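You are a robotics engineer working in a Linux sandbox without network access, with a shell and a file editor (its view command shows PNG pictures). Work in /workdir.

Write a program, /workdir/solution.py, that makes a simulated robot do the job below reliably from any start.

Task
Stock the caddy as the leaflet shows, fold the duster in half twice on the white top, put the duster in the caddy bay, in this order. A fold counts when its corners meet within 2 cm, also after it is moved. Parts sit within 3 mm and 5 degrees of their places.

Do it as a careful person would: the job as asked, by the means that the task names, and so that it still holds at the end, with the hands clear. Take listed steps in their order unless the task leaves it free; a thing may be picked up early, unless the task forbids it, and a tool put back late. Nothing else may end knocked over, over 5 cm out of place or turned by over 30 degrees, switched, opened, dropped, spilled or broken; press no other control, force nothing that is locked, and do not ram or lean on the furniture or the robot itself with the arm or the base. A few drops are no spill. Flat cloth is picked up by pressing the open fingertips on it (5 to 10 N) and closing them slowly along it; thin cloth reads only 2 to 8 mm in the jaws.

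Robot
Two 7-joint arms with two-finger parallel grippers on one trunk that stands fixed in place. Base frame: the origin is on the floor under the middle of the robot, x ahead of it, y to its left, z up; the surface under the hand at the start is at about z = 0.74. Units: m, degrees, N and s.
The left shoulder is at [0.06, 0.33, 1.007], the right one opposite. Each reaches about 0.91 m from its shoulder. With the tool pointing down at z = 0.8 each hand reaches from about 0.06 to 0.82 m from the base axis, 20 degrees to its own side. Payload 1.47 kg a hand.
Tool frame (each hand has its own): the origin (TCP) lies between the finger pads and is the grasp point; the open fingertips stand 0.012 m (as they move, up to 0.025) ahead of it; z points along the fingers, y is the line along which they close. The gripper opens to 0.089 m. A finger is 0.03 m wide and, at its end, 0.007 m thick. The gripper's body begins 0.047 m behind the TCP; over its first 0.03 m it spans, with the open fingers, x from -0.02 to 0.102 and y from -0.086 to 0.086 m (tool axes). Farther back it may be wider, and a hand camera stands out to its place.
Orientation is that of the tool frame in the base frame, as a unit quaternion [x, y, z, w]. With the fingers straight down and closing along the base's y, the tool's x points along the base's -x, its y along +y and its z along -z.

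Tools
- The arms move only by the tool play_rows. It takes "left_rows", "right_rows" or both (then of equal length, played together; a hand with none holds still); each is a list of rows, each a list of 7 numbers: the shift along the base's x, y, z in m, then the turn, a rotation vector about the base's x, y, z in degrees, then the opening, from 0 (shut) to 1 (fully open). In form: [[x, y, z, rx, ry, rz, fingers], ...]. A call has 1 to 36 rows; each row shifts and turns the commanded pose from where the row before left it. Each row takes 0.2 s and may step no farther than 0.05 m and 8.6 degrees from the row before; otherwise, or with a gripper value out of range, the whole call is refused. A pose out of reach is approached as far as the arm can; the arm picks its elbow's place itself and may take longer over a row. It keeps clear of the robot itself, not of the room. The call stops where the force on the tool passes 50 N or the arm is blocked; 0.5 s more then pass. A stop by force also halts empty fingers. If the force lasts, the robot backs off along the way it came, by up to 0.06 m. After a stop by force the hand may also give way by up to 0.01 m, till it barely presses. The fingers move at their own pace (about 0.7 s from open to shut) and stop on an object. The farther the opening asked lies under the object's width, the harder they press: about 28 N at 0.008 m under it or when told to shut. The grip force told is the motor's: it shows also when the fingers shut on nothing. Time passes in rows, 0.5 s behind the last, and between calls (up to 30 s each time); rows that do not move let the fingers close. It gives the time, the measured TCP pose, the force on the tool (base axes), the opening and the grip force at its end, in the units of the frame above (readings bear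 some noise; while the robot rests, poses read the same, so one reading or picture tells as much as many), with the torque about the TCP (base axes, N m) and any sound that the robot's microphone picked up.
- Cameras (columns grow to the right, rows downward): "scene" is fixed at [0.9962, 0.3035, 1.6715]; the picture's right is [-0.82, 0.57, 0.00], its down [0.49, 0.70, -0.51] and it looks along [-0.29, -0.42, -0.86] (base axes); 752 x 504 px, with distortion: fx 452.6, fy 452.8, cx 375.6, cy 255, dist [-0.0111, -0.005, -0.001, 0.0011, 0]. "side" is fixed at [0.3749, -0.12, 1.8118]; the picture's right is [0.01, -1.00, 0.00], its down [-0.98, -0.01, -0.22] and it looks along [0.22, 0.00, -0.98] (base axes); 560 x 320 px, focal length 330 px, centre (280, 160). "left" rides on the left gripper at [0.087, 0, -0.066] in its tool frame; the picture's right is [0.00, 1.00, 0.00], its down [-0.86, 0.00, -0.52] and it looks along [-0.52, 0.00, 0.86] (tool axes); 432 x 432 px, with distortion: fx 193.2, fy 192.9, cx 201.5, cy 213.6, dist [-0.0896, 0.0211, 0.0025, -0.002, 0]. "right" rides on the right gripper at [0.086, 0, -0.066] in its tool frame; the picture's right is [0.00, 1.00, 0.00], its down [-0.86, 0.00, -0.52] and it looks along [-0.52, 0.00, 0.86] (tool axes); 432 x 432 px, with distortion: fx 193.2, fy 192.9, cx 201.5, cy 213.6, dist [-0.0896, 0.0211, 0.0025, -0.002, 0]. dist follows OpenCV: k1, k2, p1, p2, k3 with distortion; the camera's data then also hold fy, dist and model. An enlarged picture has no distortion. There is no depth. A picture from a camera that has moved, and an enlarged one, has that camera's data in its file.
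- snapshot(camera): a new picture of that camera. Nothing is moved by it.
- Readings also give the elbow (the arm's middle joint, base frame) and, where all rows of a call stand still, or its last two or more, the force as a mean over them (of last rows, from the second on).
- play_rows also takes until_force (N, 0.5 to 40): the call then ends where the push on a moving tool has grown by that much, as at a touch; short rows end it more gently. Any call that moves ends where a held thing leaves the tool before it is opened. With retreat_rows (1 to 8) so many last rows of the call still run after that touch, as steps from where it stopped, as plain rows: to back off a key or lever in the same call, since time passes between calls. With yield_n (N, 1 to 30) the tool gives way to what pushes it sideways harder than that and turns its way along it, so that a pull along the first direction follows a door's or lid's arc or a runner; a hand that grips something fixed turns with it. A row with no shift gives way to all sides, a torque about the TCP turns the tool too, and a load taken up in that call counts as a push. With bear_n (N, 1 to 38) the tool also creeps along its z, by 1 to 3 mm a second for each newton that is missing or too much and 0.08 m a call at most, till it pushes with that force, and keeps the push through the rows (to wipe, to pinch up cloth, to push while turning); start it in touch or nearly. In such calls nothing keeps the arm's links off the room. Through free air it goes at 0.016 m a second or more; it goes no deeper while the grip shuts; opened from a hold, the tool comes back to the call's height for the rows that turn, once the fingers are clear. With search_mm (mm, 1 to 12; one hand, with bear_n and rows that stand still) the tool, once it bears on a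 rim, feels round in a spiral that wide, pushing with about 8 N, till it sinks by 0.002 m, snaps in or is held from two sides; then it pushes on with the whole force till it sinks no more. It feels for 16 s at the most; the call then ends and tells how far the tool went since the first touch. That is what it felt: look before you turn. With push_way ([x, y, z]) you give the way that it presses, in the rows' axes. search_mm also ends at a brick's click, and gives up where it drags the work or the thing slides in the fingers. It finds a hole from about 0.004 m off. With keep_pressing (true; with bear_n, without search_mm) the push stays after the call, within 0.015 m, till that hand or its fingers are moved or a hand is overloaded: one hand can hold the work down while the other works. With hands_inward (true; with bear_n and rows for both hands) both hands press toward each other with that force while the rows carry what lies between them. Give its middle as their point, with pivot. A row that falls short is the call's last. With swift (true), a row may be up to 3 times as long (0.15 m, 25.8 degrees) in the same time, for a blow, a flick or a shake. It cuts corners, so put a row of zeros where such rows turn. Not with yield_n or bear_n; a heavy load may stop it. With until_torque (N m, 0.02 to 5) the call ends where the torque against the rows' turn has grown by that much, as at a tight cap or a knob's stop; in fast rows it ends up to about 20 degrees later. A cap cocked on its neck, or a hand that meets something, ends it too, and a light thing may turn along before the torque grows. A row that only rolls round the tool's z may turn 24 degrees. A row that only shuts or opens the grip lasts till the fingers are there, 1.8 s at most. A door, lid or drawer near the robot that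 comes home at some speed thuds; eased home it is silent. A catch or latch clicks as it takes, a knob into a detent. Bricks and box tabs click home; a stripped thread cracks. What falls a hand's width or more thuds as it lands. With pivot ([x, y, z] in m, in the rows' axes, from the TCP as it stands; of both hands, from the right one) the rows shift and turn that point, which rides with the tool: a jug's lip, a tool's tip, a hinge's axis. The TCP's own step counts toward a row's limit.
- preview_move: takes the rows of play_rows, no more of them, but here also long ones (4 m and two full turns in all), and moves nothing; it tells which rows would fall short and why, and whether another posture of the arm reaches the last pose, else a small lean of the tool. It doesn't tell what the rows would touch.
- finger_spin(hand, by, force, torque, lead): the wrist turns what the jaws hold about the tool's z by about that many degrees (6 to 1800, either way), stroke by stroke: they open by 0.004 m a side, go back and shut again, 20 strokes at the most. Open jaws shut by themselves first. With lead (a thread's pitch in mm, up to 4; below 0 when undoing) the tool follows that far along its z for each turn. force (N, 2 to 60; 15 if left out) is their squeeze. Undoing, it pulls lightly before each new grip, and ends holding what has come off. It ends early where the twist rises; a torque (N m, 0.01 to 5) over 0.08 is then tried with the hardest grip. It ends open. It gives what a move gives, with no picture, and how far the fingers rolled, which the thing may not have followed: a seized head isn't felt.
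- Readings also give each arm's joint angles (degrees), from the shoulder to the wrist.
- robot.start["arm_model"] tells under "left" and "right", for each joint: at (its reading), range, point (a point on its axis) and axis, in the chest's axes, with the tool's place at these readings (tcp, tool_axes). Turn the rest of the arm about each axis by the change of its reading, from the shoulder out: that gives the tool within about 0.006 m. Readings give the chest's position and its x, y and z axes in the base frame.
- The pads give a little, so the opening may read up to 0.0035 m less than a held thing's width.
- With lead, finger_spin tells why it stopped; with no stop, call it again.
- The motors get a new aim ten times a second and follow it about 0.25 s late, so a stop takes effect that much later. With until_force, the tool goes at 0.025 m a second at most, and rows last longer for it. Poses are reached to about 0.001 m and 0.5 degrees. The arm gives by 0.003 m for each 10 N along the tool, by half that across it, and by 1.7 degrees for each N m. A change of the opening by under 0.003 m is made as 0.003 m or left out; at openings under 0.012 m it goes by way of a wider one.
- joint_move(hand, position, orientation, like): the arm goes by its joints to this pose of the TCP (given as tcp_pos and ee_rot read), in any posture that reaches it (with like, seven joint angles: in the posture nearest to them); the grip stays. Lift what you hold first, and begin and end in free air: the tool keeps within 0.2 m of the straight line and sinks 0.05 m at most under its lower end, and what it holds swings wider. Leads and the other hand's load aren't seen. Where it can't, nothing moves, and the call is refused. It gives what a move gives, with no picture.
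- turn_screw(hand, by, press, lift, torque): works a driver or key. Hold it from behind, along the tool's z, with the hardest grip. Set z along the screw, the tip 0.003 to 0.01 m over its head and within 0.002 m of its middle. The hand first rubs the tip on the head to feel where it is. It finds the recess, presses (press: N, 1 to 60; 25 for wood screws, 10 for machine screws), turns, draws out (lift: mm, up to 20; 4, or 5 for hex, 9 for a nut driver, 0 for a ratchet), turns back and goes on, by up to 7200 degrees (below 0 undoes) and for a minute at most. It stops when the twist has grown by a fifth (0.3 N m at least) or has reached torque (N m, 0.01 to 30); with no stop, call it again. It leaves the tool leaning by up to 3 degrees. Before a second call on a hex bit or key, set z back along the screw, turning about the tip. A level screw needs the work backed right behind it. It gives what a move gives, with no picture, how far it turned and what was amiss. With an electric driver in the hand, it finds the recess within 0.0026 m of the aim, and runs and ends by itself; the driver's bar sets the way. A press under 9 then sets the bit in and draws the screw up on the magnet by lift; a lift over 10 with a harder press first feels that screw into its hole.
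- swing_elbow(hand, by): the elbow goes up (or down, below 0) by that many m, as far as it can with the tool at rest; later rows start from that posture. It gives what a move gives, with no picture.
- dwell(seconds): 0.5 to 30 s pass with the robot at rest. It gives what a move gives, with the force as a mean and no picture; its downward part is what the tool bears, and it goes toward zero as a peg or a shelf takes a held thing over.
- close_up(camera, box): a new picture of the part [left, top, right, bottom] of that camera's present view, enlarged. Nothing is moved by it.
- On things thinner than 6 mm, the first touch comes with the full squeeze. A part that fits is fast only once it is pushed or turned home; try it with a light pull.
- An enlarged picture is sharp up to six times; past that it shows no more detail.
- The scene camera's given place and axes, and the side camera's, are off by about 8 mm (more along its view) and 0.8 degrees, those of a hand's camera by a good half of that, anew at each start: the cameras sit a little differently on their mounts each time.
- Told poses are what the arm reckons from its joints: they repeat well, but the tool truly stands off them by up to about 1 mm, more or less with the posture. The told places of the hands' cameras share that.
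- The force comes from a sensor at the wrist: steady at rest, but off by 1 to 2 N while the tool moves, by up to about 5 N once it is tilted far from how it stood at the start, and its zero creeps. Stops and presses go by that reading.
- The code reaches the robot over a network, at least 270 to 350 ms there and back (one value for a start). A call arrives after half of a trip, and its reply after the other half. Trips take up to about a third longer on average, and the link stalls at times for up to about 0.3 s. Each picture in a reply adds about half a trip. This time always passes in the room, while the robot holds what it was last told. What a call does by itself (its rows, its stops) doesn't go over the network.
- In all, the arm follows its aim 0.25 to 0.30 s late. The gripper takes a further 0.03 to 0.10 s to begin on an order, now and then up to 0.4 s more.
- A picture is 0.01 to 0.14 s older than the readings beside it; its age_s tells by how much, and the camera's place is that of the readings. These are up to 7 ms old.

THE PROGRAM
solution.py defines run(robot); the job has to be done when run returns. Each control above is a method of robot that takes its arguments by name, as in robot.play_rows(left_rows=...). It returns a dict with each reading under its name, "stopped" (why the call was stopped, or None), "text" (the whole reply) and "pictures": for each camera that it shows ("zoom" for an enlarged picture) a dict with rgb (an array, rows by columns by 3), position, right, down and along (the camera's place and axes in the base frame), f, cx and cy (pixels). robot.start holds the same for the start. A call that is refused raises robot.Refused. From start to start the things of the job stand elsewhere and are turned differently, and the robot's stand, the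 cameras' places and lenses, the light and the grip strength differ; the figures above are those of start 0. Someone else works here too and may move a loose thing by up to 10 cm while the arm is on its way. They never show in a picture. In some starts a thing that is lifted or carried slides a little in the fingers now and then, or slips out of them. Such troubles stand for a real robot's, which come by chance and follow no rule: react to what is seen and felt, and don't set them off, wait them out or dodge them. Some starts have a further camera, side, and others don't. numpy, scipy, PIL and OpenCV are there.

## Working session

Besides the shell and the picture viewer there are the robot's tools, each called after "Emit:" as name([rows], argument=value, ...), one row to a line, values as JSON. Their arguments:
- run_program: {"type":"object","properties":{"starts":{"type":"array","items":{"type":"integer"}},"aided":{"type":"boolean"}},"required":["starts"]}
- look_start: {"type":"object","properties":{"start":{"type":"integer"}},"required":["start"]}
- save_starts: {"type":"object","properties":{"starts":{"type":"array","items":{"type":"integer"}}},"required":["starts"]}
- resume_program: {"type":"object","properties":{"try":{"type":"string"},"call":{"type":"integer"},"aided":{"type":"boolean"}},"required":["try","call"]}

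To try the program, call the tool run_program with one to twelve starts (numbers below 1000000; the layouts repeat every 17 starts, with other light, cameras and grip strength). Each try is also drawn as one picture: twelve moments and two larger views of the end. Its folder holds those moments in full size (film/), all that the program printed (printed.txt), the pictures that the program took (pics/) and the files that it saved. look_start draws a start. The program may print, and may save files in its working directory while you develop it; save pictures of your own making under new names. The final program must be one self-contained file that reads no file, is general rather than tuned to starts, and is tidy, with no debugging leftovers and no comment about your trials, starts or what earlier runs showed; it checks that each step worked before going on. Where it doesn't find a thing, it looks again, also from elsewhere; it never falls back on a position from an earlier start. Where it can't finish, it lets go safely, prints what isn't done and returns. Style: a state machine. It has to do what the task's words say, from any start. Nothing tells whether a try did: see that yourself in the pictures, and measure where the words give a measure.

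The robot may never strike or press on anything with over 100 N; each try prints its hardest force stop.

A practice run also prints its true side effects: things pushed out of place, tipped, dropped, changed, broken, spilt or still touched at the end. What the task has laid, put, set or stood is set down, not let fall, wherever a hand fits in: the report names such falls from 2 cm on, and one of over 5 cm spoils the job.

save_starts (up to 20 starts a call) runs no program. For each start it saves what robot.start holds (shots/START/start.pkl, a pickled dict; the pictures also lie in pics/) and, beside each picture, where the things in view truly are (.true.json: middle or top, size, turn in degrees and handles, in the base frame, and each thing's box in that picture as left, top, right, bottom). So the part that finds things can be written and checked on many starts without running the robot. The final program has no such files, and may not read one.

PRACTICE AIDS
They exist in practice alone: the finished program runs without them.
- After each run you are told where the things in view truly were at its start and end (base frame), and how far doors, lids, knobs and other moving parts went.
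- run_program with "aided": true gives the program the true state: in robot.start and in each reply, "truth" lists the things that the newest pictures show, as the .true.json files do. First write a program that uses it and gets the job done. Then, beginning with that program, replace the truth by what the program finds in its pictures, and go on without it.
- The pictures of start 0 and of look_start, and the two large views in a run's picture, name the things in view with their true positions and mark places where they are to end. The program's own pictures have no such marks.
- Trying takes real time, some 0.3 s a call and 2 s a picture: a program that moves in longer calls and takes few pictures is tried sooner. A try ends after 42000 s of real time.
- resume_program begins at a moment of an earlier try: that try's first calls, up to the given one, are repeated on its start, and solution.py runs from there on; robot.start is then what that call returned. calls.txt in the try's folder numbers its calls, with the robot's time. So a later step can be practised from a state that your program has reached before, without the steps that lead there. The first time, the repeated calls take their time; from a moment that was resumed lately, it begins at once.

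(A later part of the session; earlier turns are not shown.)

```bash
cd /workdir/dev; cat fold.py
```

```text
# ---------------------------------------------------------------- handling the duster

PINCH_AHEAD = 0.022
ONE_LAYER, TWO_LAYERS = 0.0014, 0.0032
LOW_POSTURE = [70, 15, -35, 165, 12, -57, 108]


class Pair:
    """Both hands as one body, placed by the point midway between their fingertips, a yaw and a forward lean."""

    def __init__(self, rig):
        self.rig = rig
        left, right = self.tips()
        self.middle, self.half = (left + right) / 2, math.dist(left[:2], right[:2]) / 2
        self.yaw, self.lean = bearing_of(left - right) - 90, 0.0
        self.axes = {side: turn([0, 0, -self.yaw]) @ rig.axes(side) for side in SIDES}

    def tips(self):
        return [self.rig.pos(side) + PINCH_AHEAD * self.rig.axes(side)[:, 2] for side in SIDES]

    def splay(self, left, right):
        """From the next move on, the cameras face outward and the fingers lean inward by these angles."""
        self.axes = {"left": tool_axes(90, -left), "right": tool_axes(-90, -right)}

    def upright(self):
        """From the next move on, the fingers point straight down but for the pair's lean, with the cameras not facing inward."""
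        for side, out in OUTWARD.items():
            outward = 90 + wrap(out * bearing_of(self.axes[side][:, 0]) - 90)
            self.axes[side] = tool_axes(out * np.clip(outward, 0, 90))

    def pose(self, side, middle, yaw, lean):
        axes = turn([0, 0, yaw]) @ turn([0, -lean, 0]) @ self.axes[side]
        return middle + OUTWARD[side] * self.half * heading(yaw + 90) - PINCH_AHEAD * axes[:, 2], axes

    def go(self, *way, **options):
        """Goes through (middle, yaw, lean) waypoints, turning in small steps so that the hands keep their distance."""
        steps = []
        for middle, yaw, lean in way:
            count = max(1, math.ceil(abs(yaw - self.yaw) / 8))
            steps += zip(*(np.linspace(a, b, count + 1)[1:] for a, b in ((self.middle, middle), (self.yaw, yaw), (self.lean, lean))))
            self.middle, self.yaw, self.lean = middle, yaw, lean
        return self.rig.move(**{side: [self.pose(side, *step) for step in steps] for side in SIDES}, **options)

    def carry(self, *way, **options):
        stopped = self.go(*way, **options)
        if min(self.rig.gap(side) for side in SIDES) < 0.001:
            raise Slip("the duster slipped out of the fingers")
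        if stopped and stopped != SHORT:
            raise Trouble("the hands were stopped on their way")

    def stretch(self, half):
        """Parts the hands until the cloth between them is just taut."""
        self.half = half
        self.go((self.middle, self.yaw, self.lean), until_force=2)
        self.half = math.dist(*self.tips()) / 2 - 0.004


class Folder:
    """Opens the duster out, folds it and puts it in the bay."""

    def __init__(self, bench):
        self.bench, self.rig = bench, bench.rig
        self.main = bench.hand
        self.other = "left" if self.main == "right" else "right"
        self.out = OUTWARD[self.other]
        self.square_on = -math.degrees(math.atan(bench.front[1]))
        self.centre = bench.caddy.origin[1] + 0.395 * self.out
        self.seen_at = self.centre + 0.1 * self.out
        self.disturbed, self.spurned, self.dice = False, np.zeros(3), np.random.default_rng(0)

    def place(self, depth, aside, height):
        """A point by its distance behind the top's edge, from the work's centre line away from the caddy, and over the top."""
        y = self.centre + aside * self.out
        return np.array([self.bench.front[0] + self.bench.front[1] * y + depth, y, self.bench.top + height])

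    def holds(self, side):
        return self.rig.asked[side] < 0.001 < self.rig.gap(side)

    def view(self, depth, y):
        eye = at_height(self.place(depth, (y - self.centre) * self.out, 0), self.bench.top + 0.34)
        corners = at_height(eye, self.bench.top) + [[0.33, 0.27, 0], [-0.12, -0.27, 0]]
        return self.bench.look_down(eye, 0, corners)

    def seen_from(self):
        """The y at which the camera is as nearly over the duster as it gets beside the other hand."""
        return self.out * min(self.seen_at * self.out, self.centre * self.out + 0.12)

    def look(self, thickness=0.003):
        """The duster's outline, from more places if the first view does not show all of it."""
        views = []
        for depth, y in ((0.05, self.seen_from()), (0.16, self.centre + 0.12 * self.out), (0.0, self.centre - 0.1 * self.out),
                         (0.1, self.bench.caddy.origin[1])):
            views.append(self.view(depth, y))
            outline = Outline(views, self.bench.top + thickness)
            if outline.area and outline.whole:
                break
        if not outline.area:
            raise Trouble("the duster was not found")
        note("outline", round(outline.area / SQUARE ** 2, 2), outline.whole, outline.middle[:2])
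        self.seen_at = outline.middle[1]
        return outline

    def look_closer(self, outline):
        """Adds a view from above the duster's far side, which trims off what only seems to be covered by raised folds."""
        view = self.view(min(self.bench.inland(outline.rim).max() - 0.04, 0.26), self.seen_from())
        closer = Outline(outline.views + [view], outline.level)
        return closer if closer.area else outline

    def corner_view(self, corner, yaw, steepest=38):
        """A close view of a corner from beyond it, where the edges of its layers face the camera."""
        corner = at_height(corner, self.bench.top)
        side, idle = (self.other, self.main)[::1 if (corner[1] - self.centre) * self.out > -0.03 else -1]
        poses = [eye_pose(corner + 0.2 * turn(angle * heading(yaw + 90)) @ UP, yaw, 26 - angle) for angle in range(steepest, -30, -4)]
        self.bench.park(idle)
        self.bench.travel(*next((pose for pose in poses if self.rig.slack(side, *pose) > 0.005), poses[-1]), FULL_GAP, side)
        return self.rig.look(side, around(corner - 0.015 * heading(yaw), 0.06))

    def touch_pose(self, place, yaw, lean, gap):
        """The pose in which the open fingertips stand on the top around a place."""
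        axes = tool_axes(yaw, lean)
        corner = -0.014 * np.clip(lean / 11.5, -1, 1)
        return at_height(place, self.bench.top) - axes @ [corner, 0, tip_length(gap)], axes

    def reach(self, side, place, yaw, leans=(0, 8, -8, 16, -16, 25, -25, 35, -35)):
        """A pinch at this place as (place, yaw, lean), as upright as the arm allows. None if it cannot be made."""
        if place is None or self.bench.inland(place) < 0.012:
            return None
        if self.bench.caddy.distance(place) < 0.045 and not self.bench.caddy.in_bay(place, 0.05):
            return None
        for lean in leans:
            tcp, axes = self.touch_pose(place, yaw, lean, 0.05)
            if min(self.rig.slack(side, tcp + up * UP, axes) for up in (0, 0.09)) > 0.004:
                return place, yaw, lean
        return None

    def hover(self, side, spot, gap):
        """Brings the open fingers over a spot. A hand that has to turn far does so well to its own side."""
        tcp, axes = self.touch_pose(*spot, gap)
        if abs(spot[1]) > 125:
            beside = tcp + [-0.03, 0.14 * OUTWARD[side], 0.12]
            self.bench.travel(beside, tool_axes(100 * np.sign(spot[1])), gap, side)
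            self.bench.travel(beside - [0, 0.05 * OUTWARD[side], 0.03], axes, gap, side)
        self.bench.travel(tcp + 0.08 * UP, axes, gap, side)

    def pinch(self, outline, spots, gap, flat=True):
        """Presses the open fingertips on the cloth and closes them along it; a hand that misses tries again, wider."""
        rig = self.rig
        if self.main in spots:
            self.hover(self.main, spots[self.main], gap)
        else:
            self.bench.park(self.main)
        if self.other in spots:
            self.hover(self.other, spots[self.other], gap)
        for side, spot in spots.items():
            agreement = outline.agreement(rig.look(side), spot[0])
            note("pinch", side, spot[0][:2], spot[1], spot[2], agreement)
            if agreement < (0.85 if flat else 0.6):
                raise Trouble("the duster was no longer where it had been seen")
        for wider in (0.0, 0.008, 0.016):
            if wider:
                rig.move(**{side: [(rig.pos(side) + 0.012 * UP, None, gap + wider)] for side in spots}, least=3)
                places = {side: outline.foothold(place, heading(yaw + 90), gap + wider, 0.006) for side, (place, yaw, _) in spots.items()}
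                spots = {side: spot if places[side] is None else (places[side], *spot[1:]) for side, spot in spots.items()}
            poses = {side: self.touch_pose(*spot, gap + wider) for side, spot in spots.items()}
            way = {side: [(tcp + 0.008 * UP, axes)] for side, (tcp, axes) in poses.items()}
            if rig.move(**way, speed=0.1, **({} if flat else dict(until_force=7))):
                for side in spots:
                    rig.go(side, *way[side], until_force=7)
            rig.move(**{side: [(None,)] for side in spots}, least=3, bear_n=8, push_way=DOWN)
            with contextlib.suppress(Slip):
                rig.move(**{side: [(None, None, 0.0)] for side in spots}, least=5, settle=2, bear_n=8, push_way=DOWN)
                rig.move(**{side: [(rig.pos(side) + 0.008 * UP,)] for side in spots}, settle=2)
            note("gaps", [rig.gap(side) for side in spots])
            spots = {side: spot for side, spot in spots.items() if rig.gap(side) < ONE_LAYER}
            if not spots:
                self.disturbed = True
                return
        raise Trouble("the fingers did not get hold of the duster")

    def release(self, sides, gap, back=0.0):
        """Opens the fingers, draws them back along their length and parks the hands."""
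        rig = self.rig
        rig.move(**{side: [(None, None, gap)] for side in sides}, least=4)
        clear = {side: rig.pos(side) - back * rig.axes(side)[:, 2] for side in sides}
        rig.move(**{side: [(p,), (p + 0.08 * UP,)] for side, p in clear.items()}, speed=0.09)
        for side in sides:
            self.bench.park(side)

    def put_down(self):
        """Sets down whatever is held of the duster, on the free part of the top, and clears the hands away."""
        rig, holding = self.rig, [side for side in SIDES if self.holds(side)]
        for side in SIDES:
            if side not in holding:
                self.bench.rise(side, 0.12)
                self.bench.park(side)
        if holding:
            tips = np.mean([rig.pos(side) + PINCH_AHEAD * rig.axes(side)[:, 2] for side in holding], axis=0)
            aside = 0.08 + 0.08 * self.out * np.mean([OUTWARD[side] for side in holding])
            way = at_height(tips, self.bench.top + 0.3), self.place(0.13, aside - 0.15 / len(holding), 0.39), self.place(0.15, aside, 0.06)
            with contextlib.suppress(Slip):
                if self.disturbed:
                    rig.move(**{side: [(rig.pos(side) + point - tips,) for point in way] for side in holding}, speed=0.12)
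                    rig.move(**{side: [(rig.pos(side) - 0.04 * UP,)] for side in holding}, until_force=4)
            self.release(holding, 0.04)

    def tip_spots(self, outline, side, tip):
        """The ways in which a hand can pinch a tip, as (merit, spot), the best first."""
        found = []
        for yaw in OUTWARD[side] * np.arange(-60, 121, 15):
            closing = heading(yaw + 90)
            spot = self.reach(side, outline.foothold(tip.point, closing, 0.046, 0.006), yaw)
            if spot:
                deepest = max(math.dist(tip.point, spot[0] + s * closing) for s in (0.023, -0.023))
                found.append((tip.merit - 8 * max(deepest - 0.055, 0) - 0.3 * max(0.7 - abs(closing @ tip.way), 0)
                              - 0.002 * abs(spot[2]) - 0.0005 * abs(yaw - 50 * OUTWARD[side]), spot))
        return sorted(found, key=lambda way: -way[0])

    def hands_fit(self, *poses):
        """Whether two hands and their wrists keep clear of each other."""
        hands = [tcp + hand_points(0.06) @ axes.T for tcp, axes in poses]
        wrists = [tcp - np.linspace(0.1, 0.25, 4)[:, None] * axes[:, 2] for tcp, axes in poses]
        return all(np.linalg.norm(a[:, None] - b, axis=-1).min() > room for (a, b), room in ((hands, 0.05), (wrists, 0.15)))

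    def tips_of(self, outline, whim):
        """The outline's tips; `whim` brings chance into their merits, so that a failed choice is not repeated for ever."""
        tips = [tip._replace(merit=tip.merit + whim * self.dice.normal()) for tip in outline.tips()]
        note("tips", [(t.point[:2].round(3).tolist(), round(float(t.merit), 2)) for t in tips])
        return tips

    def pair_spots(self, outline, whim):
        """Pinches on two clean tips that lie about as far apart as two corners do, or None."""
        tips = self.tips_of(outline, whim)
        ways = [[(tip, *way) for tip in tips for way in self.tip_spots(outline, side, tip)[:5] if way[0] > 0.62] for side in SIDES]
        pairs = [(merit_a + merit_b, left, right) for (a, merit_a, left), (b, merit_b, right) in itertools.product(*ways)
                 if 0.17 < math.dist(a.point, b.point) < 1.1 * SQUARE and unit(left[0] - right[0])[1] > 0.35]
        for _, *spots in sorted(pairs, key=lambda pair: -pair[0]):
            if self.hands_fit(*(self.touch_pose(*spot, 0.05) for spot in spots)):
                return dict(zip(SIDES, spots))
        return None

    def draw_out(self, outline, whim):
        """Lets the duster hang by one tip and draws it out along the top, away from the caddy. Gives the holding hand."""
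        rig, tips = self.rig, self.tips_of(outline, whim) + [Tip(outline.middle, heading(90), -1.0)]
        ways = sorted(((merit - 0.5 * (side == self.main) - 0.4 * (math.dist(tip.point, self.spurned) < 0.08), side, spot)
                       for side in SIDES for tip in tips for merit, spot in self.tip_spots(outline, side, tip)[:1]),
                      key=lambda way: -way[0])
        self.spurned = np.zeros(3)
        if not ways:
            raise Trouble("the duster lies out of reach")
        _, side, spot = ways[0]
        self.pinch(outline, {side: spot}, 0.046, flat=False)
        if rig.gap(side) > TWO_LAYERS and len(ways) > 1 and ways[1][0] > 0.5:
            self.release([side], 0.046)
            _, side, spot = ways[1]
            self.pinch(outline, {side: spot}, 0.046, flat=False)
        end, lean = (self.place(0.15, 0.32, 0.04), 10) if side == self.other else (self.place(0.15, 0.12, 0.04), 35)
        lifted, high = rig.pos(side) + 0.16 * UP, tool_axes(self.square_on, 45)
        rig.go(side, (lifted, tool_axes(rig.azimuth(side, lifted), 30)), (self.place(0.11, -0.13, 0.45), high), speed=0.16, settle=3)
        rig.go(side, (end + [0, -0.06 * self.out, 0.025], tool_axes(rig.azimuth(side, end), lean)), (end,), speed=0.13)
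        self.seen_at = self.centre + 0.06 * self.out
        if not self.holds(side):
            raise Slip("the duster slipped out of the fingers")
        return side

    def take_second_tip(self, whim, anyway):
        """With one tip held and the rest drawn out, pinches a tip at the side. Tells whether that was worth doing.

        Held by a free corner, the duster reaches nearly as far as its diagonal, to the opposite corner."""
        outline = Outline([self.view(0.05, self.seen_at)], self.bench.top + 0.006)
        if not outline.area:
            raise Trouble("the duster was not found")
        holding = self.rig.pos(self.other), self.rig.axes(self.other)
        held = at_height(holding[0], 0.0)
        tail = max(outline.rim, key=lambda point: math.dist(point, held))
        note("tail", tail[:2], math.dist(tail, held))
        if math.dist(tail, held) < SQUARE - 0.008 and not anyway:
            self.spurned = held
            return False
        opposite = np.interp(math.dist(tail, held), (0.29, 0.35), (0.0, 0.7))
        ways = [(merit - opposite * (math.dist(tip.point, tail) < 0.06) - 3 * max(0.24 - math.dist(tip.point, held), 0), spot)
                for tip in self.tips_of(outline, whim) if math.dist(tip.point, held) > 0.17
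                for merit, spot in self.tip_spots(outline, self.main, tip)]
        for _, spot in sorted(ways, key=lambda way: -way[0]):
            if self.hands_fit(holding, self.touch_pose(*spot, 0.05)):
                self.pinch(outline, {self.main: spot}, 0.046, flat=False)
                return True
        raise Trouble("no second tip of the duster could be reached")

    def edge_spots(self, outline, edge, depth, inset):
        """Pinches for both hands at the ends of a line that runs `depth` within an edge. None if out of reach."""
        along = edge.along * np.sign(edge.along[1])
        middle = edge.middle + depth * edge.inward
        low, high = outline.span(middle, along)
        spots = {"left": self.reach("left", middle + (high - inset) * along, bearing_of(along)),
                 "right": self.reach("right", middle + (low + inset) * along, bearing_of(-along))}
        return spots if all(spots.values()) and along[1] > 0.3 else None

    def lay_flat(self, shift, depth):
        """Hangs the duster from both hands before the top's edge and draws it over that edge, that far onto the top."""
        pair, yaw = Pair(self.rig), self.square_on
        pair.half = max(pair.half - 0.012, 0.08)
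        pair.carry((pair.middle + 0.05 * UP, pair.yaw, 0), speed=0.12)
        pair.upright()
        pair.carry((self.place(0.076, shift / 2, 0.375), yaw, 45), speed=0.15)
        pair.stretch(0.24)
        note("stretched", pair.half * 2)
        aside = pair.half - 0.16 + shift
        pair.carry((self.place(-0.035, aside, 0.32), yaw, 30), (self.place(-0.042, aside, 0.16), yaw, 10), speed=0.13)
        pair.carry((self.place(0.088, aside, 0.068), yaw, 10), (self.place(depth - 0.007, aside, 0.024), yaw, 25),
                   (self.place(depth, aside, 0.014), yaw, 25), speed=0.1)
        self.release(SIDES, 0.04)
        self.seen_at = self.place(0, aside, 0)[1]

    def fold(self, end, yaw, layers):
        """Lifts the pinched middle line, so that the halves hang together, and lays them down backward to a place."""
        pair = Pair(self.rig)
        pair.half -= 0.001
        lifted = at_height(pair.middle - 0.02 * heading(yaw), self.bench.top + 0.185)
        pair.carry((pair.middle + 0.03 * UP, pair.yaw, 0), (lifted, pair.yaw, 0 if layers > 2 else 20), speed=0.08)
        note("lifted")
        rest = 0.014 + 0.0015 * layers
        way = (0.255, 0.18), (0.24, 0.165), (0.145, 0.135), (0.03, rest + 0.016), (0.0, rest)
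        way = [(end + ahead * heading(yaw) + height * UP, yaw, 50) for ahead, height in way]
        pair.carry(way[0], speed=0.08, spin=25, settle=3)
        note("hanging")
        pair.carry(*way[1:], speed=0.08)
        self.release(SIDES, 0.016 + 0.002 * layers, 0.06)
        self.seen_at = end[1]

    def cross_spots(self, box):
        """Pinches at both ends of the halved duster's short middle line, one hand behind the other."""
        way = heading(box.yaw)
        near, far = self.other, self.main
        spots = {near: self.reach(near, box.middle - (box.size[0] / 2 - 0.015) * way, box.yaw + 180 * self.out, (-25,)),
                 far: self.reach(far, box.middle + (box.size[0] / 2 - 0.02) * way, box.yaw, (0, 4, 8, 12, 16, 20))}
        return spots if all(spots.values()) else None

    def shove(self, outline, box, yaw, twist, shift):
        """Presses the open fingertips on the folded duster and turns and slides it on the top."""
        rig, side, gap = self.rig, self.main, 0.08
        spot = self.reach(side, box.middle, yaw, (0,))
        if not spot:
            raise Trouble("the folded duster lies out of reach")
        self.hover(side, spot, gap)
        if outline.agreement(rig.look(side), box.middle) < 0.85:
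            raise Trouble("the duster was no longer where it had been seen")
        rig.go(side, (self.touch_pose(*spot, gap)[0] + 0.01 * UP,), speed=0.1)
        rig.go(side, (None,), least=3, bear_n=5, push_way=DOWN)
        self.disturbed, start = True, rig.pos(side)
        way = [(start + t * shift, tool_axes(yaw + t * twist)) for t in (0.5, 1.0)]
        stopped = rig.go(side, *way, speed=0.05, spin=25, bear_n=5, push_way=DOWN)
        rig.go(side, (rig.pos(side) + 0.015 * UP, None, FULL_GAP), (rig.pos(side) + 0.09 * UP,))
        if stopped:
            raise Trouble("the duster could not be shifted")

    def take_overhang(self, box):
        """Takes the edges that stand out over the top's edge by their faces, with both hands. Gives the pair."""
        rig, yaw = self.rig, self.square_on
        aside = (box.middle[1] - self.centre) * self.out
        for side in SIDES:
            self.bench.park(side)
        pair = Pair(rig)
        pair.splay(*(20, 12)[::self.out])
        rig.move(**{side: [(None, None, 0.07)] for side in SIDES})
        pair.half = 0.13
        for side in SIDES:
            rig.swing(side, *pair.pose(side, self.place(-0.02, aside, 0.15), yaw, 60), LOW_POSTURE)
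        pair.half, pair.yaw = 0.065, yaw
        for depth, height in ((-0.026, 0.07), (-0.026, -0.005), (-0.008, -0.003)):
            if pair.go((self.place(depth, aside, height), yaw, 65), speed=0.1):
                raise Trouble("the hands did not get to the top's edge")
        self.disturbed = True
        rig.move(**{side: [(rig.pos(side) + 0.006 * UP, None, 0.045)] for side in SIDES}, least=3)
        rig.move(**{side: [(None, None, 0.0)] for side in SIDES}, least=6, settle=2)
        note("gaps", [rig.gap(side) for side in SIDES])
        if min(rig.gap(side) for side in SIDES) < TWO_LAYERS:
            self.disturbed = False
            raise Trouble("the fingers did not get hold of all layers")
        pair.carry((self.place(0.003, aside, 0.04), yaw, 65), (self.place(0.083, aside, 0.14), yaw, 65),
                   (self.place(0.12, aside, 0.2), yaw, 65), speed=0.08)
        return pair

    def lay_in_bay(self, pair):
        """Carries the hanging duster over the bay and lays it in from the far wall toward the near one."""
        caddy = self.bench.caddy

        def over_bay(ahead, height, lean):
            return caddy.world([Caddy.BAY_MIDDLE + ahead, 0.01 * self.out, height - Caddy.BLOCK]), caddy.yaw, lean

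        pair.splay(*(32, 3)[::self.out])
        pair.carry(over_bay(0.06, 0.2, 65), speed=0.1, settle=2)
        note("over bay")
        pair.carry(over_bay(0.06, 0.145, 65), over_bay(-0.018, 0.055, 48), over_bay(-0.047, 0.027, 28), speed=0.06)
        self.release(SIDES, 0.022, 0.06)
        self.seen_at = caddy.origin[1]
```

```bash
cd /workdir/dev; cat main.py; cat r1.py
```

```text
# ---------------------------------------------------------------- the job

class State(enum.Enum):
    FIND_CADDY = enum.auto()
    STOCK = enum.auto()
    CHECK_STOCK = enum.auto()
    OPEN_OUT = enum.auto()
    FOLD_ONCE = enum.auto()
    FOLD_TWICE = enum.auto()
    TURN_ROUND = enum.auto()
    STOW = enum.auto()
    CHECK_BAY = enum.auto()
    DONE = enum.auto()


STOCKING = (State.FIND_CADDY, State.STOCK, State.CHECK_STOCK)
PLACES = [(kind, index) for kind in KINDS for index in kind.seats]


class Job:
    """The state machine. Each state looks whether the step before has worked, acts, and names the next state."""

    SETBACKS, OPENINGS = 16, 30
    WHOLE, FLAP, OVERHANG = SQUARE - 0.014, 0.048, 0.034

    def __init__(self, robot):
        self.rig = Rig(robot)
        self.bench = Bench(self.rig)
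        self.stocker, self.folder = Stocker(self.bench), None
        self.state = State.FIND_CADDY
        self.setbacks, self.openings, self.repeats, self.lays, self.by_edge = 0, 0, 0, 0, False

    def run(self):
        while self.state is not State.DONE and self.setbacks < self.SETBACKS and self.openings < self.OPENINGS:
            note("STATE", self.state.name, self.rig.state["time_s"])
            try:
                following = getattr(self, self.state.name.lower())()
            except (Trouble, self.rig.robot.Refused) as trouble:
                print(f"{self.state.name}: {trouble}")
                note("TROUBLE", trouble)
                self.setbacks += 5 if isinstance(trouble, Blocked) else 1
                following = self.recover()
            self.repeats = self.repeats + 1 if following is self.state else 0
            self.state = following
        self.finish()

    def recover(self):
        """Frees the hands after a step that failed, and names the state to go on from."""
        with contextlib.suppress(Trouble, self.rig.robot.Refused):
            self.free_hands()
            if self.state in STOCKING and self.bench.front:
                self.bench.relocate_caddy()
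                self.bench.survey(False)
        if self.state in STOCKING or not (self.folder.disturbed or self.repeats > 1):
            return self.state
        return State.OPEN_OUT

    def free_hands(self):
        if self.folder:
            self.folder.put_down()
        elif self.stocker.holds():
            self.stocker.put_aside()
        elif self.stocker.held:
            self.stocker.let_go()

    def finish(self):
        with contextlib.suppress(Trouble, self.rig.robot.Refused):
            self.free_hands()
            for side in SIDES:
                self.bench.rise(side, 0.14)
                self.bench.park(side)
        missing = len(PLACES) - len(self.bench.seated)
        if missing:
            print(f"Not done: {missing} of the caddy's places are not stocked.")
        if self.state is not State.DONE:
            print("Not done: the duster is not folded twice and in the bay.")
        elif not missing:
            print("Done: the caddy is stocked and the duster lies folded in its bay.")

    def find_caddy(self):
        self.bench.find_caddy()
        self.bench.calibrate()
        self.bench.survey(False)
        return State.STOCK

    def stock(self):
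        empty = [place for place in PLACES if place not in self.bench.seated]
        if not empty:
            return State.CHECK_STOCK
        kind, index = empty[0]
        part = self.stocker.choose(kind)
        if part is None:
            self.setbacks += 3
            self.bench.survey(True)
        elif not part.lying and self.stocker.pick(part):
            self.stocker.place(index)
        else:
            self.setbacks += 0.5
            if part.lying:
                self.stocker.right(part)
            self.bench.survey(False)
        return State.STOCK

    def check_stock(self):
        self.stocker.check()
        if len(self.bench.seated) < len(PLACES):
            self.setbacks += 1
            self.bench.survey(True)
            return State.STOCK
        self.folder, self.setbacks = Folder(self.bench), 0
        return State.OPEN_OUT

    def look(self, thickness=0.003):
        self.folder.disturbed = False
        return self.folder.look(thickness)

    def open_out(self, outline=None):
        """Lays the duster out by a whole edge if one lies free, else by two of its tips."""
        folder, outline = self.folder, outline or self.look()
        self.openings, self.lays = self.openings + 1, self.lays + 1
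        share, whim = outline.area / SQUARE ** 2, min(0.02 * self.openings, 0.2)
        edges = [edge for edge in outline.full_edges() if (edge.length > self.WHOLE and edge.inward[0] > 0) or not self.by_edge]
        edges = sorted(edges, key=lambda edge: (edge.length < self.WHOLE, edge.middle[0])) if share > 0.57 and self.lays < 6 else []
        self.by_edge = False
        inset = random.SystemRandom().choice([0.012, 0.016, 0.02])
        for spots in filter(None, (folder.edge_spots(outline, edge, self.FLAP, inset) for edge in edges)):
            note("BY EDGE")
            note("VARIANT", "inset", inset)
            folder.pinch(outline, spots, 0.044)
            folder.lay_flat(0.0, SQUARE - self.FLAP - 0.015)
            self.by_edge = True
            return State.FOLD_ONCE
        outline = folder.look_closer(outline)
        spots = share > 0.45 and self.lays < 2 and folder.pair_spots(outline, whim)
        if spots:
            note("BY PAIR")
            folder.pinch(outline, spots, 0.046, flat=False)
        else:
            note("BY DRAW")
            self.lays = 0
            side = folder.draw_out(outline, whim)
            if side == folder.main or not folder.take_second_tip(whim, self.repeats % 4 == 3):
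                folder.release([side], 0.05)
                return State.OPEN_OUT
        folder.lay_flat(0.1, 0.29)
        return State.FOLD_ONCE

    def fold_once(self):
        folder, outline = self.folder, self.look()
        inset = random.SystemRandom().choice([0.011, 0.016])
        for edge in outline.full_edges():
            spans = np.array([outline.span(edge.middle + depth * edge.inward, edge.along) for depth in (0.02, 0.1, 0.17, 0.21)])
            note("edge", bearing_of(edge.inward), edge.length, spans.round(3).tolist())
            spots = folder.edge_spots(outline, edge, SQUARE / 2, inset)
            square = edge.length > self.WHOLE and outline.crisp(edge) and np.abs(np.abs(spans) - SQUARE / 2).max() < 0.018
            if spots and self.by_edge and edge.inward[0] > 0.95 and square:
                self.by_edge = False
                note("VARIANT", "f1", inset)
                folder.pinch(outline, spots, 0.044)
                folder.fold(folder.place(0.08, 0.01, 0.0), folder.square_on - 18 * folder.out, 2)
                return State.FOLD_TWICE
        return self.open_out(outline)

    def folded(self, outline, width, droop=0.0):
        """The outline's box if it is that of a neatly folded duster of this width, else None."""
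        box = outline.box()
        note("box", box.middle[:2], box.yaw, box.size, box.outer, box.lack)
        excess = box.outer - [SQUARE / 2, width]
        return box if excess.max() < 0.02 and (box.size - [SQUARE / 2 - droop, width]).min() > -0.009 and box.lack < 0.02 else None

    def fold_twice(self):
        folder, outline = self.folder, self.look()
        box = self.folded(outline, SQUARE)
        spots = box and box.size[0] < SQUARE / 2 + 0.006 and folder.cross_spots(box)
        if not spots:
            return self.open_out(outline)
        if not self.corners_meet(box, (1, 1), (1, -1)):
            return self.open_out(outline)
        folder.pinch(outline, spots, variant('gap2', [0.044, 0.05]))
        folder.fold(folder.place(0.05, -0.04, 0.0), folder.square_on, 4)
        return State.TURN_ROUND

    def turn_round(self):
        """Turns the folded duster so that its open edges face the robot."""
        folder, outline = self.folder, self.look(0.006)
        box = self.folded(outline, SQUARE / 2)
        if not box or not self.corners_meet(box, (1, -1)):
            return self.open_out(outline)
        folder.shove(outline, box, 90 * folder.out, folder.square_on - box.yaw - 181 * folder.out, np.zeros(3))
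        return State.STOW

    def stow(self):
        """Slides the open edges out over the top's edge, takes the duster by them and lays it in the bay."""
        folder, outline = self.folder, self.look(0.006)
        box = self.folded(outline, SQUARE / 2, 0.012)
        if not box or self.repeats > 5:
            return self.open_out(outline)
        if not self.repeats and not self.corners_meet(box, (-1, 1)):
            return self.open_out(outline)
        goal = folder.place(SQUARE / 2 + 0.003 - self.OVERHANG - box.size[0] / 2, -0.04, 0.0)
        shift = goal - at_height(box.middle, self.bench.top)
        twist = folder.square_on - box.yaw
        if abs(shift[0]) > 0.005 or abs(shift[1]) > 0.03 or abs(twist) > 4:
            folder.shove(outline, box, box.yaw, twist, shift)
            return State.STOW
        folder.lay_in_bay(folder.take_overhang(box))
        return State.CHECK_BAY

    def check_bay(self):
        outline = self.look(Caddy.FLOOR + 0.006)
        if self.folded(outline, SQUARE / 2, 0.01) and self.bench.caddy.in_bay(outline.rim, -0.003).all():
            return State.DONE
        return self.open_out(outline)


def run(robot):
    Job(robot).run()

_note = note
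def note(*a):
    if a and a[0] in ('lifted', 'hanging', 'over bay', 'stretched', 'outline', 'tail') and DBG.get('truth'):
        rig = DBG['rig']
        if a[0] in ('lifted', 'hanging', 'over bay', 'stretched'):
            rig.call('snapshot', camera='scene')
        d = duster()
        if d:
            c = np.array(d['own_corners']); D = sorted(round(1e3 * math.dist(p, q)) for p, q in itertools.combinations(c, 2))
            a = a + ('TRUE', D) + ((np.round(c, 3).tolist(),) if a[0] != 'outline' else ())
    _note(*a)
_init = Folder.__init__
def init(self, bench):
    _init(self, bench); self.dice = np.random.default_rng(int(bench.rig.lens['right']['rgb'].sum()) + int(bench.rig.state['time_s']))
Folder.__init__ = init
import random
def variant(name, values):
    v = random.SystemRandom().choice(values); note('VARIANT', name, v); return v
def corners_meet(self, box, *corners):
    f = self.folder
    for ahead, aside in corners:
        a, b = ahead * heading(box.yaw), aside * f.out * heading(box.yaw + 90)
        corner = box.middle + a * box.size[0] / 2 + b * box.size[1] / 2
        for way, steep in ((a + b, 38), (a + b, 6))[:1 if corner[0] > 0.74 else 2]:
            try:
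                f.corner_view(corner, bearing_of(way), steep)
                note('CORNER', self.state.name, corner[:2].round(4).tolist(), round(bearing_of(a + b), 1), round(bearing_of(way)), steep)
            except Trouble as t:
                note('cornerfail', t)
    f.bench.park(f.other)
    c = np.array(duster()['own_corners']); D = sorted(1e3 * math.dist(p, q) for p, q in itertools.combinations(c, 2))
    return (D[1] if len(corners) == 2 else D[-1]) < 32
Job.corners_meet = corners_meet
_check_bay = Job.check_bay
def check_bay(self):
    nxt = _check_bay(self)
    if nxt is State.DONE:
        note('SUCCESS'); print('in bay', self.rig.state['time_s'])
        if AGAIN and self.openings < self.OPENINGS - 3: self.lays = 9; return State.OPEN_OUT
    return nxt
Job.check_bay = check_bay
_check_stock = Job.check_stock
def check_stock(self):
    nxt = _check_stock(self)
    return State.DONE if nxt is State.OPEN_OUT and AGAIN < 0 else nxt
Job.check_stock = check_stock
def run(robot):
    import glob
    job = Job.__new__(Job)
    if robot.start.get('time_s', 0) > 1:
        start, first, state = RESUME
        DBG['first'] = first
        rig, b = resumed(robot, start); DBG['cloth'] = False; DBG['rig'] = rig
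        b.front = (0.4965, 0.0)
        job.rig, job.bench, job.stocker, job.folder = rig, b, Stocker(b), Folder(b)
        job.state = State[state]; job.setbacks = job.openings = job.repeats = job.lays = 0; job.by_edge = False
    else:
        pickle.dump(dict(robot.start), open('start.pkl', 'wb'))
        job = Job(robot)
    job.OPENINGS = LIMIT
    try:
        job.run()
    except Exception:
        note(traceback.format_exc()); print('CRASH')
```

```bash
cd /workdir/dev; cat cloth.py; cat rig.py
```

```text
# ---------------------------------------------------------------- seeing the duster

SQUARE = 0.336

Edge = collections.namedtuple("Edge", "middle along inward length")
Tip = collections.namedtuple("Tip", "point way merit")
Box = collections.namedtuple("Box", "middle yaw size outer lack")


def is_yellow(view):
    return view.yellow > 0.17


class Outline:
    """The duster's silhouette on a level; its area is zero if the views do not show it."""

    def __init__(self, views, level):
        self.views, self.level, self.plan = views, level, Plan([0.3, -0.7], [1.1, 0.6], 0.002)
        cover, self.seen = self.plan.mean(views, level, is_yellow)
        labels, _ = ndimage.label(cover > 0.5)
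        sizes = np.bincount(labels.ravel())[1:] * self.plan.step ** 2
        self.area = sizes.max(initial=0.0) * (sizes.max(initial=0.0) > 0.005)
        if self.area:
            mask = ndimage.binary_fill_holes(labels == sizes.argmax() + 1)
            self.whole = bool(self.seen[ndimage.binary_dilation(mask, iterations=2)].all())
            self.middle = at_height(self.plan.xy[mask].mean(0), 0.0)
            inside, outside = ndimage.distance_transform_edt(mask), ndimage.distance_transform_edt(~mask)
            self.depths = ndimage.gaussian_filter(np.where(mask, inside - 0.5, 0.5 - outside), 0.7) * self.plan.step
            cells = max(cv2.findContours(mask.astype(np.uint8), cv2.RETR_EXTERNAL, cv2.CHAIN_APPROX_NONE)[0], key=len)
            self.rim = np.pad(self.plan.place(cells[:, 0, ::-1]), ((0, 0), (0, 1)))

    def depth(self, points):
        """How far points lie within the outline; below zero outside it."""
        points = np.asarray(points, float)
        return self.plan.read(self.depths, points.reshape(-1, 3)).reshape(points.shape[:-1])

    def span(self, point, way):
        """Where a line through the point first enters the outline and last leaves it."""
        steps = np.arange(-0.4, 0.4, 0.0005)
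        inside = steps[self.depth(point + steps[:, None] * way) > 0]
        return np.array([inside[0], inside[-1]]) if len(inside) else np.zeros(2)

    def vertices(self, tolerance):
        hull = cv2.convexHull(self.rim[:, :2].astype(np.float32))
        return np.pad(cv2.approxPolyDP(hull, tolerance, True)[:, 0].astype(float), ((0, 0), (0, 1)))

    def full_edges(self):
        """The straight stretches that are as long as a side of the duster and have square ends."""
        vertices = self.vertices(0.012)
        for a, b in zip(vertices, np.roll(vertices, 1, 0)):
            middle, along, half = (a + b) / 2, unit(b - a), math.dist(a, b) / 2
            if half < 0.1:
                continue
            for reach in (0.016, 0.009, 0.006):
                inward = np.cross(along, UP) * np.sign(np.cross(along, UP) @ (self.middle - middle))
                s, t = (self.rim - middle) @ along, (self.rim - middle) @ inward
                near = (np.abs(t) < reach) & (np.abs(s) < half - 0.012)
                if near.sum() > 20:
                    slope, offset = np.polyfit(s[near], t[near], 1)
                    middle, along = middle + offset * inward, unit(along + slope * inward)
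            middle = middle - inward * self.plan.step / 2
            first, second = (self.span(middle + d * inward, along) for d in (0.018, 0.048))
            ends = 1.6 * first - 0.6 * second
            edge = Edge(middle + ends.mean() * along, along, inward, ends[1] - ends[0])
            line = edge.middle + np.linspace(-0.45, 0.45, 30)[:, None] * edge.length * along
            if (abs(edge.length - SQUARE + 0.01) < 0.035 and np.abs(first - second).max() < 0.012
                    and np.abs(self.depth(line)).max() < 0.02):
                yield edge

    def crisp(self, edge):
        """Whether the outline fills both corners at the ends of an edge."""
        corners = edge.middle + np.outer((-0.5, 0.5), edge.along) * edge.length
        note("crisp", self.depth(corners).round(4))
        return self.depth(corners).min() > -0.009

    def box(self):
        """The rectangle that fits the outline, the size of the one that holds it all, and how far the rim falls short."""
        middle, _, yaw = cv2.minAreaRect(self.rim[:, :2].astype(np.float32) * 1000)

        def local(p):
            return (self.rim[:, :2] - p[:2]) @ turn([0, 0, p[2]])[:2, :2]

        start = np.array([*np.divide(middle, 1000), wrap(yaw, 90), 0, 0])
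        start[3:] = np.ptp(local(start), axis=0) / 2
        scale = np.array([0.001, 0.001, 0.5, 0.001, 0.001])
        fit, off = robust_fit(lambda p: (np.abs(local(p)) - p[3:]).max(1), start, scale, start, 30 * scale, 0.003)
        return Box(at_height(fit, 0.0), fit[2], 2 * fit[3:] + self.plan.step, 2 * start[3:] + self.plan.step, -off.min())

    def tips(self):
        """The points that stand out, each with the way it points and how much it looks like a free, flat corner."""
        light = np.log(self.plan.mean(self.views, self.level, lambda view: view.light)[0] + 0.02)
        creases = np.hypot(*np.gradient(ndimage.gaussian_filter(light, 0.7)))
        rings = self.rim[:, None, None] + np.array([0.016, 0.032, 0.05])[:, None, None] * spokes(48)
        inside = self.depth(rings) > 0
        shares = inside.mean(2)
        sharpness = ndimage.gaussian_filter1d(shares.mean(1), 1.0, mode="wrap")
        found = []
        for i in np.flatnonzero((sharpness == ndimage.minimum_filter1d(sharpness, 25, mode="wrap")) & (sharpness < 0.44)):
            away = np.linalg.norm(self.plan.xy - self.rim[i, :2], axis=-1)
            patch = (away < 0.06) & (self.depths > 0.006)
            if patch.sum() > 20 and self.seen[away < 0.012].all():
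                rough, stubby = np.sqrt(np.mean(creases[patch] ** 2)), max(0.135 - math.dist(self.rim[i], self.middle), 0)
                merit = 1 - 4 * np.abs(shares[i] - 0.25).mean() - 8 * rough - 10 * stubby
                found.append(Tip(self.rim[i], unit(self.rim[i] - rings[i][inside[i]].mean(0)), merit))
        return sorted(found, key=lambda tip: -tip.merit)

    def foothold(self, target, closing, gap, margin):
        """The place nearest to the target at which both open fingertips stand on the duster, or None."""
        places = Plan(target - 0.07, target + 0.07, 0.002).at(0.0).reshape(-1, 3)
        places = places[np.minimum(*(self.depth(places + s * gap * closing) for s in (0.5, -0.5))) > margin]
        return places[np.linalg.norm(places - target, axis=1).argmin()] if len(places) else None

    def agreement(self, view, place):
        """The share of the surroundings of a place in which a newer view shows the duster where this outline has it."""
        points = Plan(place - 0.09, place + 0.09, 0.004).at(self.level)
        depth = self.depth(points)
        telling = view.clear(points) & (np.abs(depth) > 0.008) & (np.abs(depth) < 0.035)
        same = (view.sample(is_yellow(view).astype(np.float32), points) > 0.5) == (depth > 0)
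        return same[telling].mean() if telling.any() else 1.0


# ---------------------------------------------------------------- the robot

SHORT = "fell short"


class Trouble(Exception):
    """A step did not work out."""


class Slip(Trouble):
    """What the fingers held has left them."""


class Blocked(Trouble):
    """An arm has met something in the room."""


class Rig:
    """The two arms and their cameras, moved by poses instead of rows."""

    def __init__(self, robot):
        self.robot = robot
        self.state = dict(robot.start)
        self.asked = {s: FULL_GAP for s in SIDES}
        self.lens = {s: dict(robot.start["pictures"][s]) for s in SIDES}
        self.white = {s: None for s in SIDES}
        self.mount = {s: np.zeros(6) for s in SIDES}
        self.model = robot.start["arm_model"]
        self.chest = np.array(robot.start["chest position"]), np.array(robot.start["chest axes"]).T
        self.shoulder = {s: self.chest[0] + self.chest[1] @ self.model[s]["point"][0] for s in SIDES}
        self.bias = {s: tool_pose(self.lens[s])[0] - self.state[s + "_tcp_pos"] for s in SIDES}

    def call(self, name, **arguments):
        reply = getattr(self.robot, name)(**arguments)
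        self.state.update(reply)
        if "blocked" in (reply["stopped"] or "") and ("leant" in reply["text"] or name == "joint_move"):
            raise Blocked("an arm was blocked")
        return reply

    def pos(self, side):
        return self.bias[side] + self.state[side + "_tcp_pos"]

    def axes(self, side):
        return Rotation.from_quat(self.state[side + "_ee_rot"]).as_matrix()

    def force(self, side):
        return np.array(self.state[side + "_force"], float)

    def gap(self, side):
        return self.state[side + "_finger_gap"]

    def azimuth(self, side, point):
        return bearing_of(np.asarray(point)[:2] - self.shoulder[side][:2])

    def slack(self, side, tcp, axes):
        """By how much the arm is longer than this pose needs."""
        wrist = tcp - 0.247 * axes[:, 2] - self.shoulder[side]
        along = wrist @ axes[:, 2]
        return 0.646 - math.hypot(np.linalg.norm(wrist - along * axes[:, 2]) - 0.076, along)

    def move(self, speed=0.22, spin=40.0, least=1, settle=0, left=None, right=None, **options):
        """Plays straight legs through (position, axes, gap) waypoints; None keeps a value. Gives why it stopped."""
        legs, goals = {}, {}
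        for side, way in (("left", left), ("right", right)):
            if way is not None:
                poses = [(self.pos(side), self.axes(side), self.asked[side])]
                for point in way:
                    point = tuple(point) + (None,) * (3 - len(point))
                    poses.append(tuple(old if new is None else new for old, new in zip(poses[-1], point)))
                goals[side] = poses[-1]
                legs[side] = [(np.asarray(b[0], float) - a[0], turn_between(a[1], b[1]), a[2], b[2])
                              for a, b in zip(poses, poses[1:])]
        counts = [max(least, *(math.ceil(max(np.linalg.norm(shift) / speed, np.linalg.norm(twist) / spin) / 0.2)
                               for shift, twist, _, _ in both)) for both in zip(*legs.values())]
        holding = any(self.gap(s) - self.asked[s] > 0.0018 and goals[s][2] <= self.asked[s] + 1e-6 for s in goals)
        rows = {}
        for side, way in legs.items():
            rows[side] = [[*map(float, shift / n), *map(float, twist / n),
                           float(np.clip((a + (b - a) * (i + 1) / n) / FULL_GAP, 0, 1))]
                          for (shift, twist, a, b), n in zip(way, counts) for i in range(n)]
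            rows[side] += [[0.0] * 6 + rows[side][-1][6:]] * settle
        for i in range(0, sum(counts) + settle, 36):
            reply = self.call("play_rows", **{s + "_rows": r[i:i + 36] for s, r in rows.items()}, **options)
            for side in rows:
                self.asked[side] = rows[side][i:i + 36][-1][6] * FULL_GAP
            if "left the tool" in (reply["stopped"] or ""):
                if holding:
                    raise Slip("something slipped out of the fingers")
                return self.move(speed, spin, least, settle, **{s: [goal] for s, goal in goals.items()}, **options)
            if reply["stopped"]:
                return reply["stopped"]
        for side, (tcp, axes, _) in goals.items():
            off = np.linalg.norm(self.pos(side) - tcp), np.linalg.norm(turn_between(self.axes(side), axes))
            if "bear_n" not in options and (off[0] > 0.005 or off[1] > 2.5):
                return SHORT
        return None

    def go(self, side, *way, **options):
        return self.move(**{side: way}, **options)

    def grip(self, side, gap, rows=1):
        return self.go(side, (None, None, gap), least=rows, settle=1)

    def pose_at(self, side, joints):
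        """The tool's pose at these joint angles."""
        model = self.model[side]
        tcp, axes = np.array(model["tcp"]), np.array(model["tool_axes"]).T
        for point, axis, angle, told in list(zip(model["point"], model["axis"], joints, model["at"]))[::-1]:
            twist = turn(np.multiply(axis, angle - told))
            tcp, axes = point + twist @ (tcp - point), twist @ axes
        return self.chest[0] + self.chest[1] @ tcp, self.chest[1] @ axes

    def swing(self, side, tcp, axes, like=None):
        """Goes to a pose in free air by the joints; unless told how, it ends with the elbow up.

        An elbow that leans back and outward is first drawn in, so that it sweeps no room beside the robot."""
        joints = self.state[side + "_joint angles"]
        legs = [(tcp, axes, like or [35 - OUTWARD[side] * self.azimuth(side, tcp), 15, -40, 115, 25, 45, -15])]
        if joints[1] < -10 and joints[0] > 50:
            upright = [joints[0] / 2, 0, joints[2] / 2, 100, 0, 75, joints[6]]
            legs.insert(0, (*self.pose_at(side, upright), upright))
        for position, turned, posture in legs:
            try:
                self.call("joint_move", hand=side, position=[float(v) for v in position], like=posture,
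                          orientation=Rotation.from_matrix(turned).as_quat().tolist())
            except self.robot.Refused:
                self.go(side, (position, turned))

    def flipped(self, side):
        """Whether the wrist or the shoulder has gone over backward, which shortens the arm's reach."""
        joints = self.state[side + "_joint angles"]
        return joints[5] < 0 or abs(joints[4]) > 140 or (joints[1] < 0 and abs(joints[2]) > 110)

    def travel(self, side, tcp, axes, gap, safe):
        """A straight move through free air; an awkward posture is first mended at the height `safe`."""
        if not self.flipped(side):
            stopped = self.go(side, (tcp, axes, gap))
            if stopped and (stopped != SHORT or "other arm" in self.state["text"]):
                raise Trouble("the hand's way was not free")
            if not stopped and not self.flipped(side):
                return
        here = self.pos(side)
        self.go(side, (at_height(here, max(here[2], safe)),))
        self.swing(side, at_height(tcp, max(tcp[2], safe)), axes)
        if self.go(side, (tcp, axes, gap)):
            raise Trouble("a pose was not reached")

    def look(self, side, at=None):
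        """A picture by a hand's camera, enlarged to just hold the points `at`."""
        if at is None:
            picture = self.call("snapshot", camera=side)["pictures"][side]
        else:
            R = self.axes(side)
            right, down, along = (R @ CAMERA_AXES).T
            lens = dict(self.lens[side], position=self.pos(side) + R @ CAMERA_AT, right=right, down=down, along=along)
            size = np.array(lens["rgb"].shape[1::-1])
            px = np.clip(View(lens, 0.0, np.ones(3), self.mount[side]).project(np.reshape(at, (-1, 3))), 0, size)
            half = np.clip(np.ptp(px, axis=0).max() / 2 + 4, size.min() / 12, size.min() * 0.4)
            middle = np.clip((px.min(0) + px.max(0)) / 2, half, size - half)
            box = [int(v) for v in (*(middle - half), *(middle + half))]
            picture = self.call("close_up", camera=side, box=box)["pictures"]["zoom"]
        view = View(picture, self.gap(side), self.white[side], self.mount[side])
        self.white[side] = view.white
        tcp, axes = tool_pose(picture)
        self.state[side + "_tcp_pos"] = tcp - self.bias[side]
        self.state[side + "_ee_rot"] = Rotation.from_matrix(axes).as_quat()
        return view


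def eye_pose(eye, yaw, lean=LEAN):
    """The tool pose that puts the camera at `eye`."""
    axes = tool_axes(yaw, lean)
    return np.asarray(eye, float) - axes @ CAMERA_AT, axes


def aim_pose(target, distance, yaw, lean=LEAN):
    """The tool pose that shows `target` a little above the picture's middle, clear of the fingers."""
    camera = tool_axes(yaw, lean) @ CAMERA_AXES
    return eye_pose(target - distance * unit(camera[:, 2] - 0.25 * camera[:, 1]), yaw, lean)


def around(point, radius):
    return np.asarray(point, float) + radius * spokes(8)


@functools.lru_cache(None)
def hand_points(gap):
    """Points on the fingers, their links, the gripper's body and the camera, in the tool's axes."""
    tip = tip_length(gap)
    profile = [(0, 0), (0.007, 0), (0.007, 0.012), (0.013, 0.013), (0.013, 0.026), (0.015, 0.04), (0.03, 0.055),
               (0.046, 0.07), (0, 0.02)]
    points = [(x, s * (gap / 2 + out), tip - back) for out, back in profile for s in (1, -1)
              for x in np.linspace(-0.015, 0.015, 5)]
    body = [(-0.024, -0.041, 0.05), (0.03, -0.041, 0.05), (0.102, -0.047, 0.025), (-0.06, -0.085, 0.04), (-0.06, -0.12, 0.04)]
    return np.array(points + [(x, y, z) for x, z, half in body for y in np.linspace(-half, half, 7)])
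```

```bash
cd /workdir/dev; cat shots.py; python3 shots.py 4 340 050; ./ll 050 "SHOT|gaps|spot" 260
```

```text
import sys,re,glob,cv2,numpy as np
ims=[]
for r in sys.argv[3:]:
    d=glob.glob(f'/workdir/runs/{r}*')[0]
    for l in open(d+'/log.txt'):
        m=re.search(r'SHOT (\d+) ([^[]*)',l)
        if m:
            im=cv2.resize(cv2.imread(f'{d}/c/{int(m.group(1)):03d}.png'),(int(sys.argv[2]),)*2,interpolation=cv2.INTER_AREA); cv2.putText(im,m.group(2),(3,14),0,0.5,(255,0,0),1); ims.append(im)
n=int(sys.argv[1]); ims+=[np.zeros_like(ims[0])]*(-len(ims)%n)
cv2.imwrite('/workdir/v/a.png',np.vstack([np.hstack(ims[i:i+n]) for i in range(0,len(ims),n)]))
 # spot (array([.620,.099,. ]),np.float64(-1.041),0) .082 -.028
 # gaps [.003]
 # gaps [.004]
 # SHOT 294 f2 held [2,7,328,329,329,330] [[-7,-63,8][-4,-64,2][-7,266,1][-8,265,2]]
 # SHOT 296 f2 hang [8,23,64,65,68,70] [[-8,131,28][-6,154,24][-39,166,77][-33,170,80]]
 # SHOT 298 f2 down [3,12,42,44,52,55] [[-27,43,-12][-24,52,-4][-44,3,-18][-43,5,-16]]
 # SHOT 306 f2 laid [4,14,40,43,52,55] [[-25,43,-14][-24,53,-4][-39,4,-24][-40,7,-22]]
```

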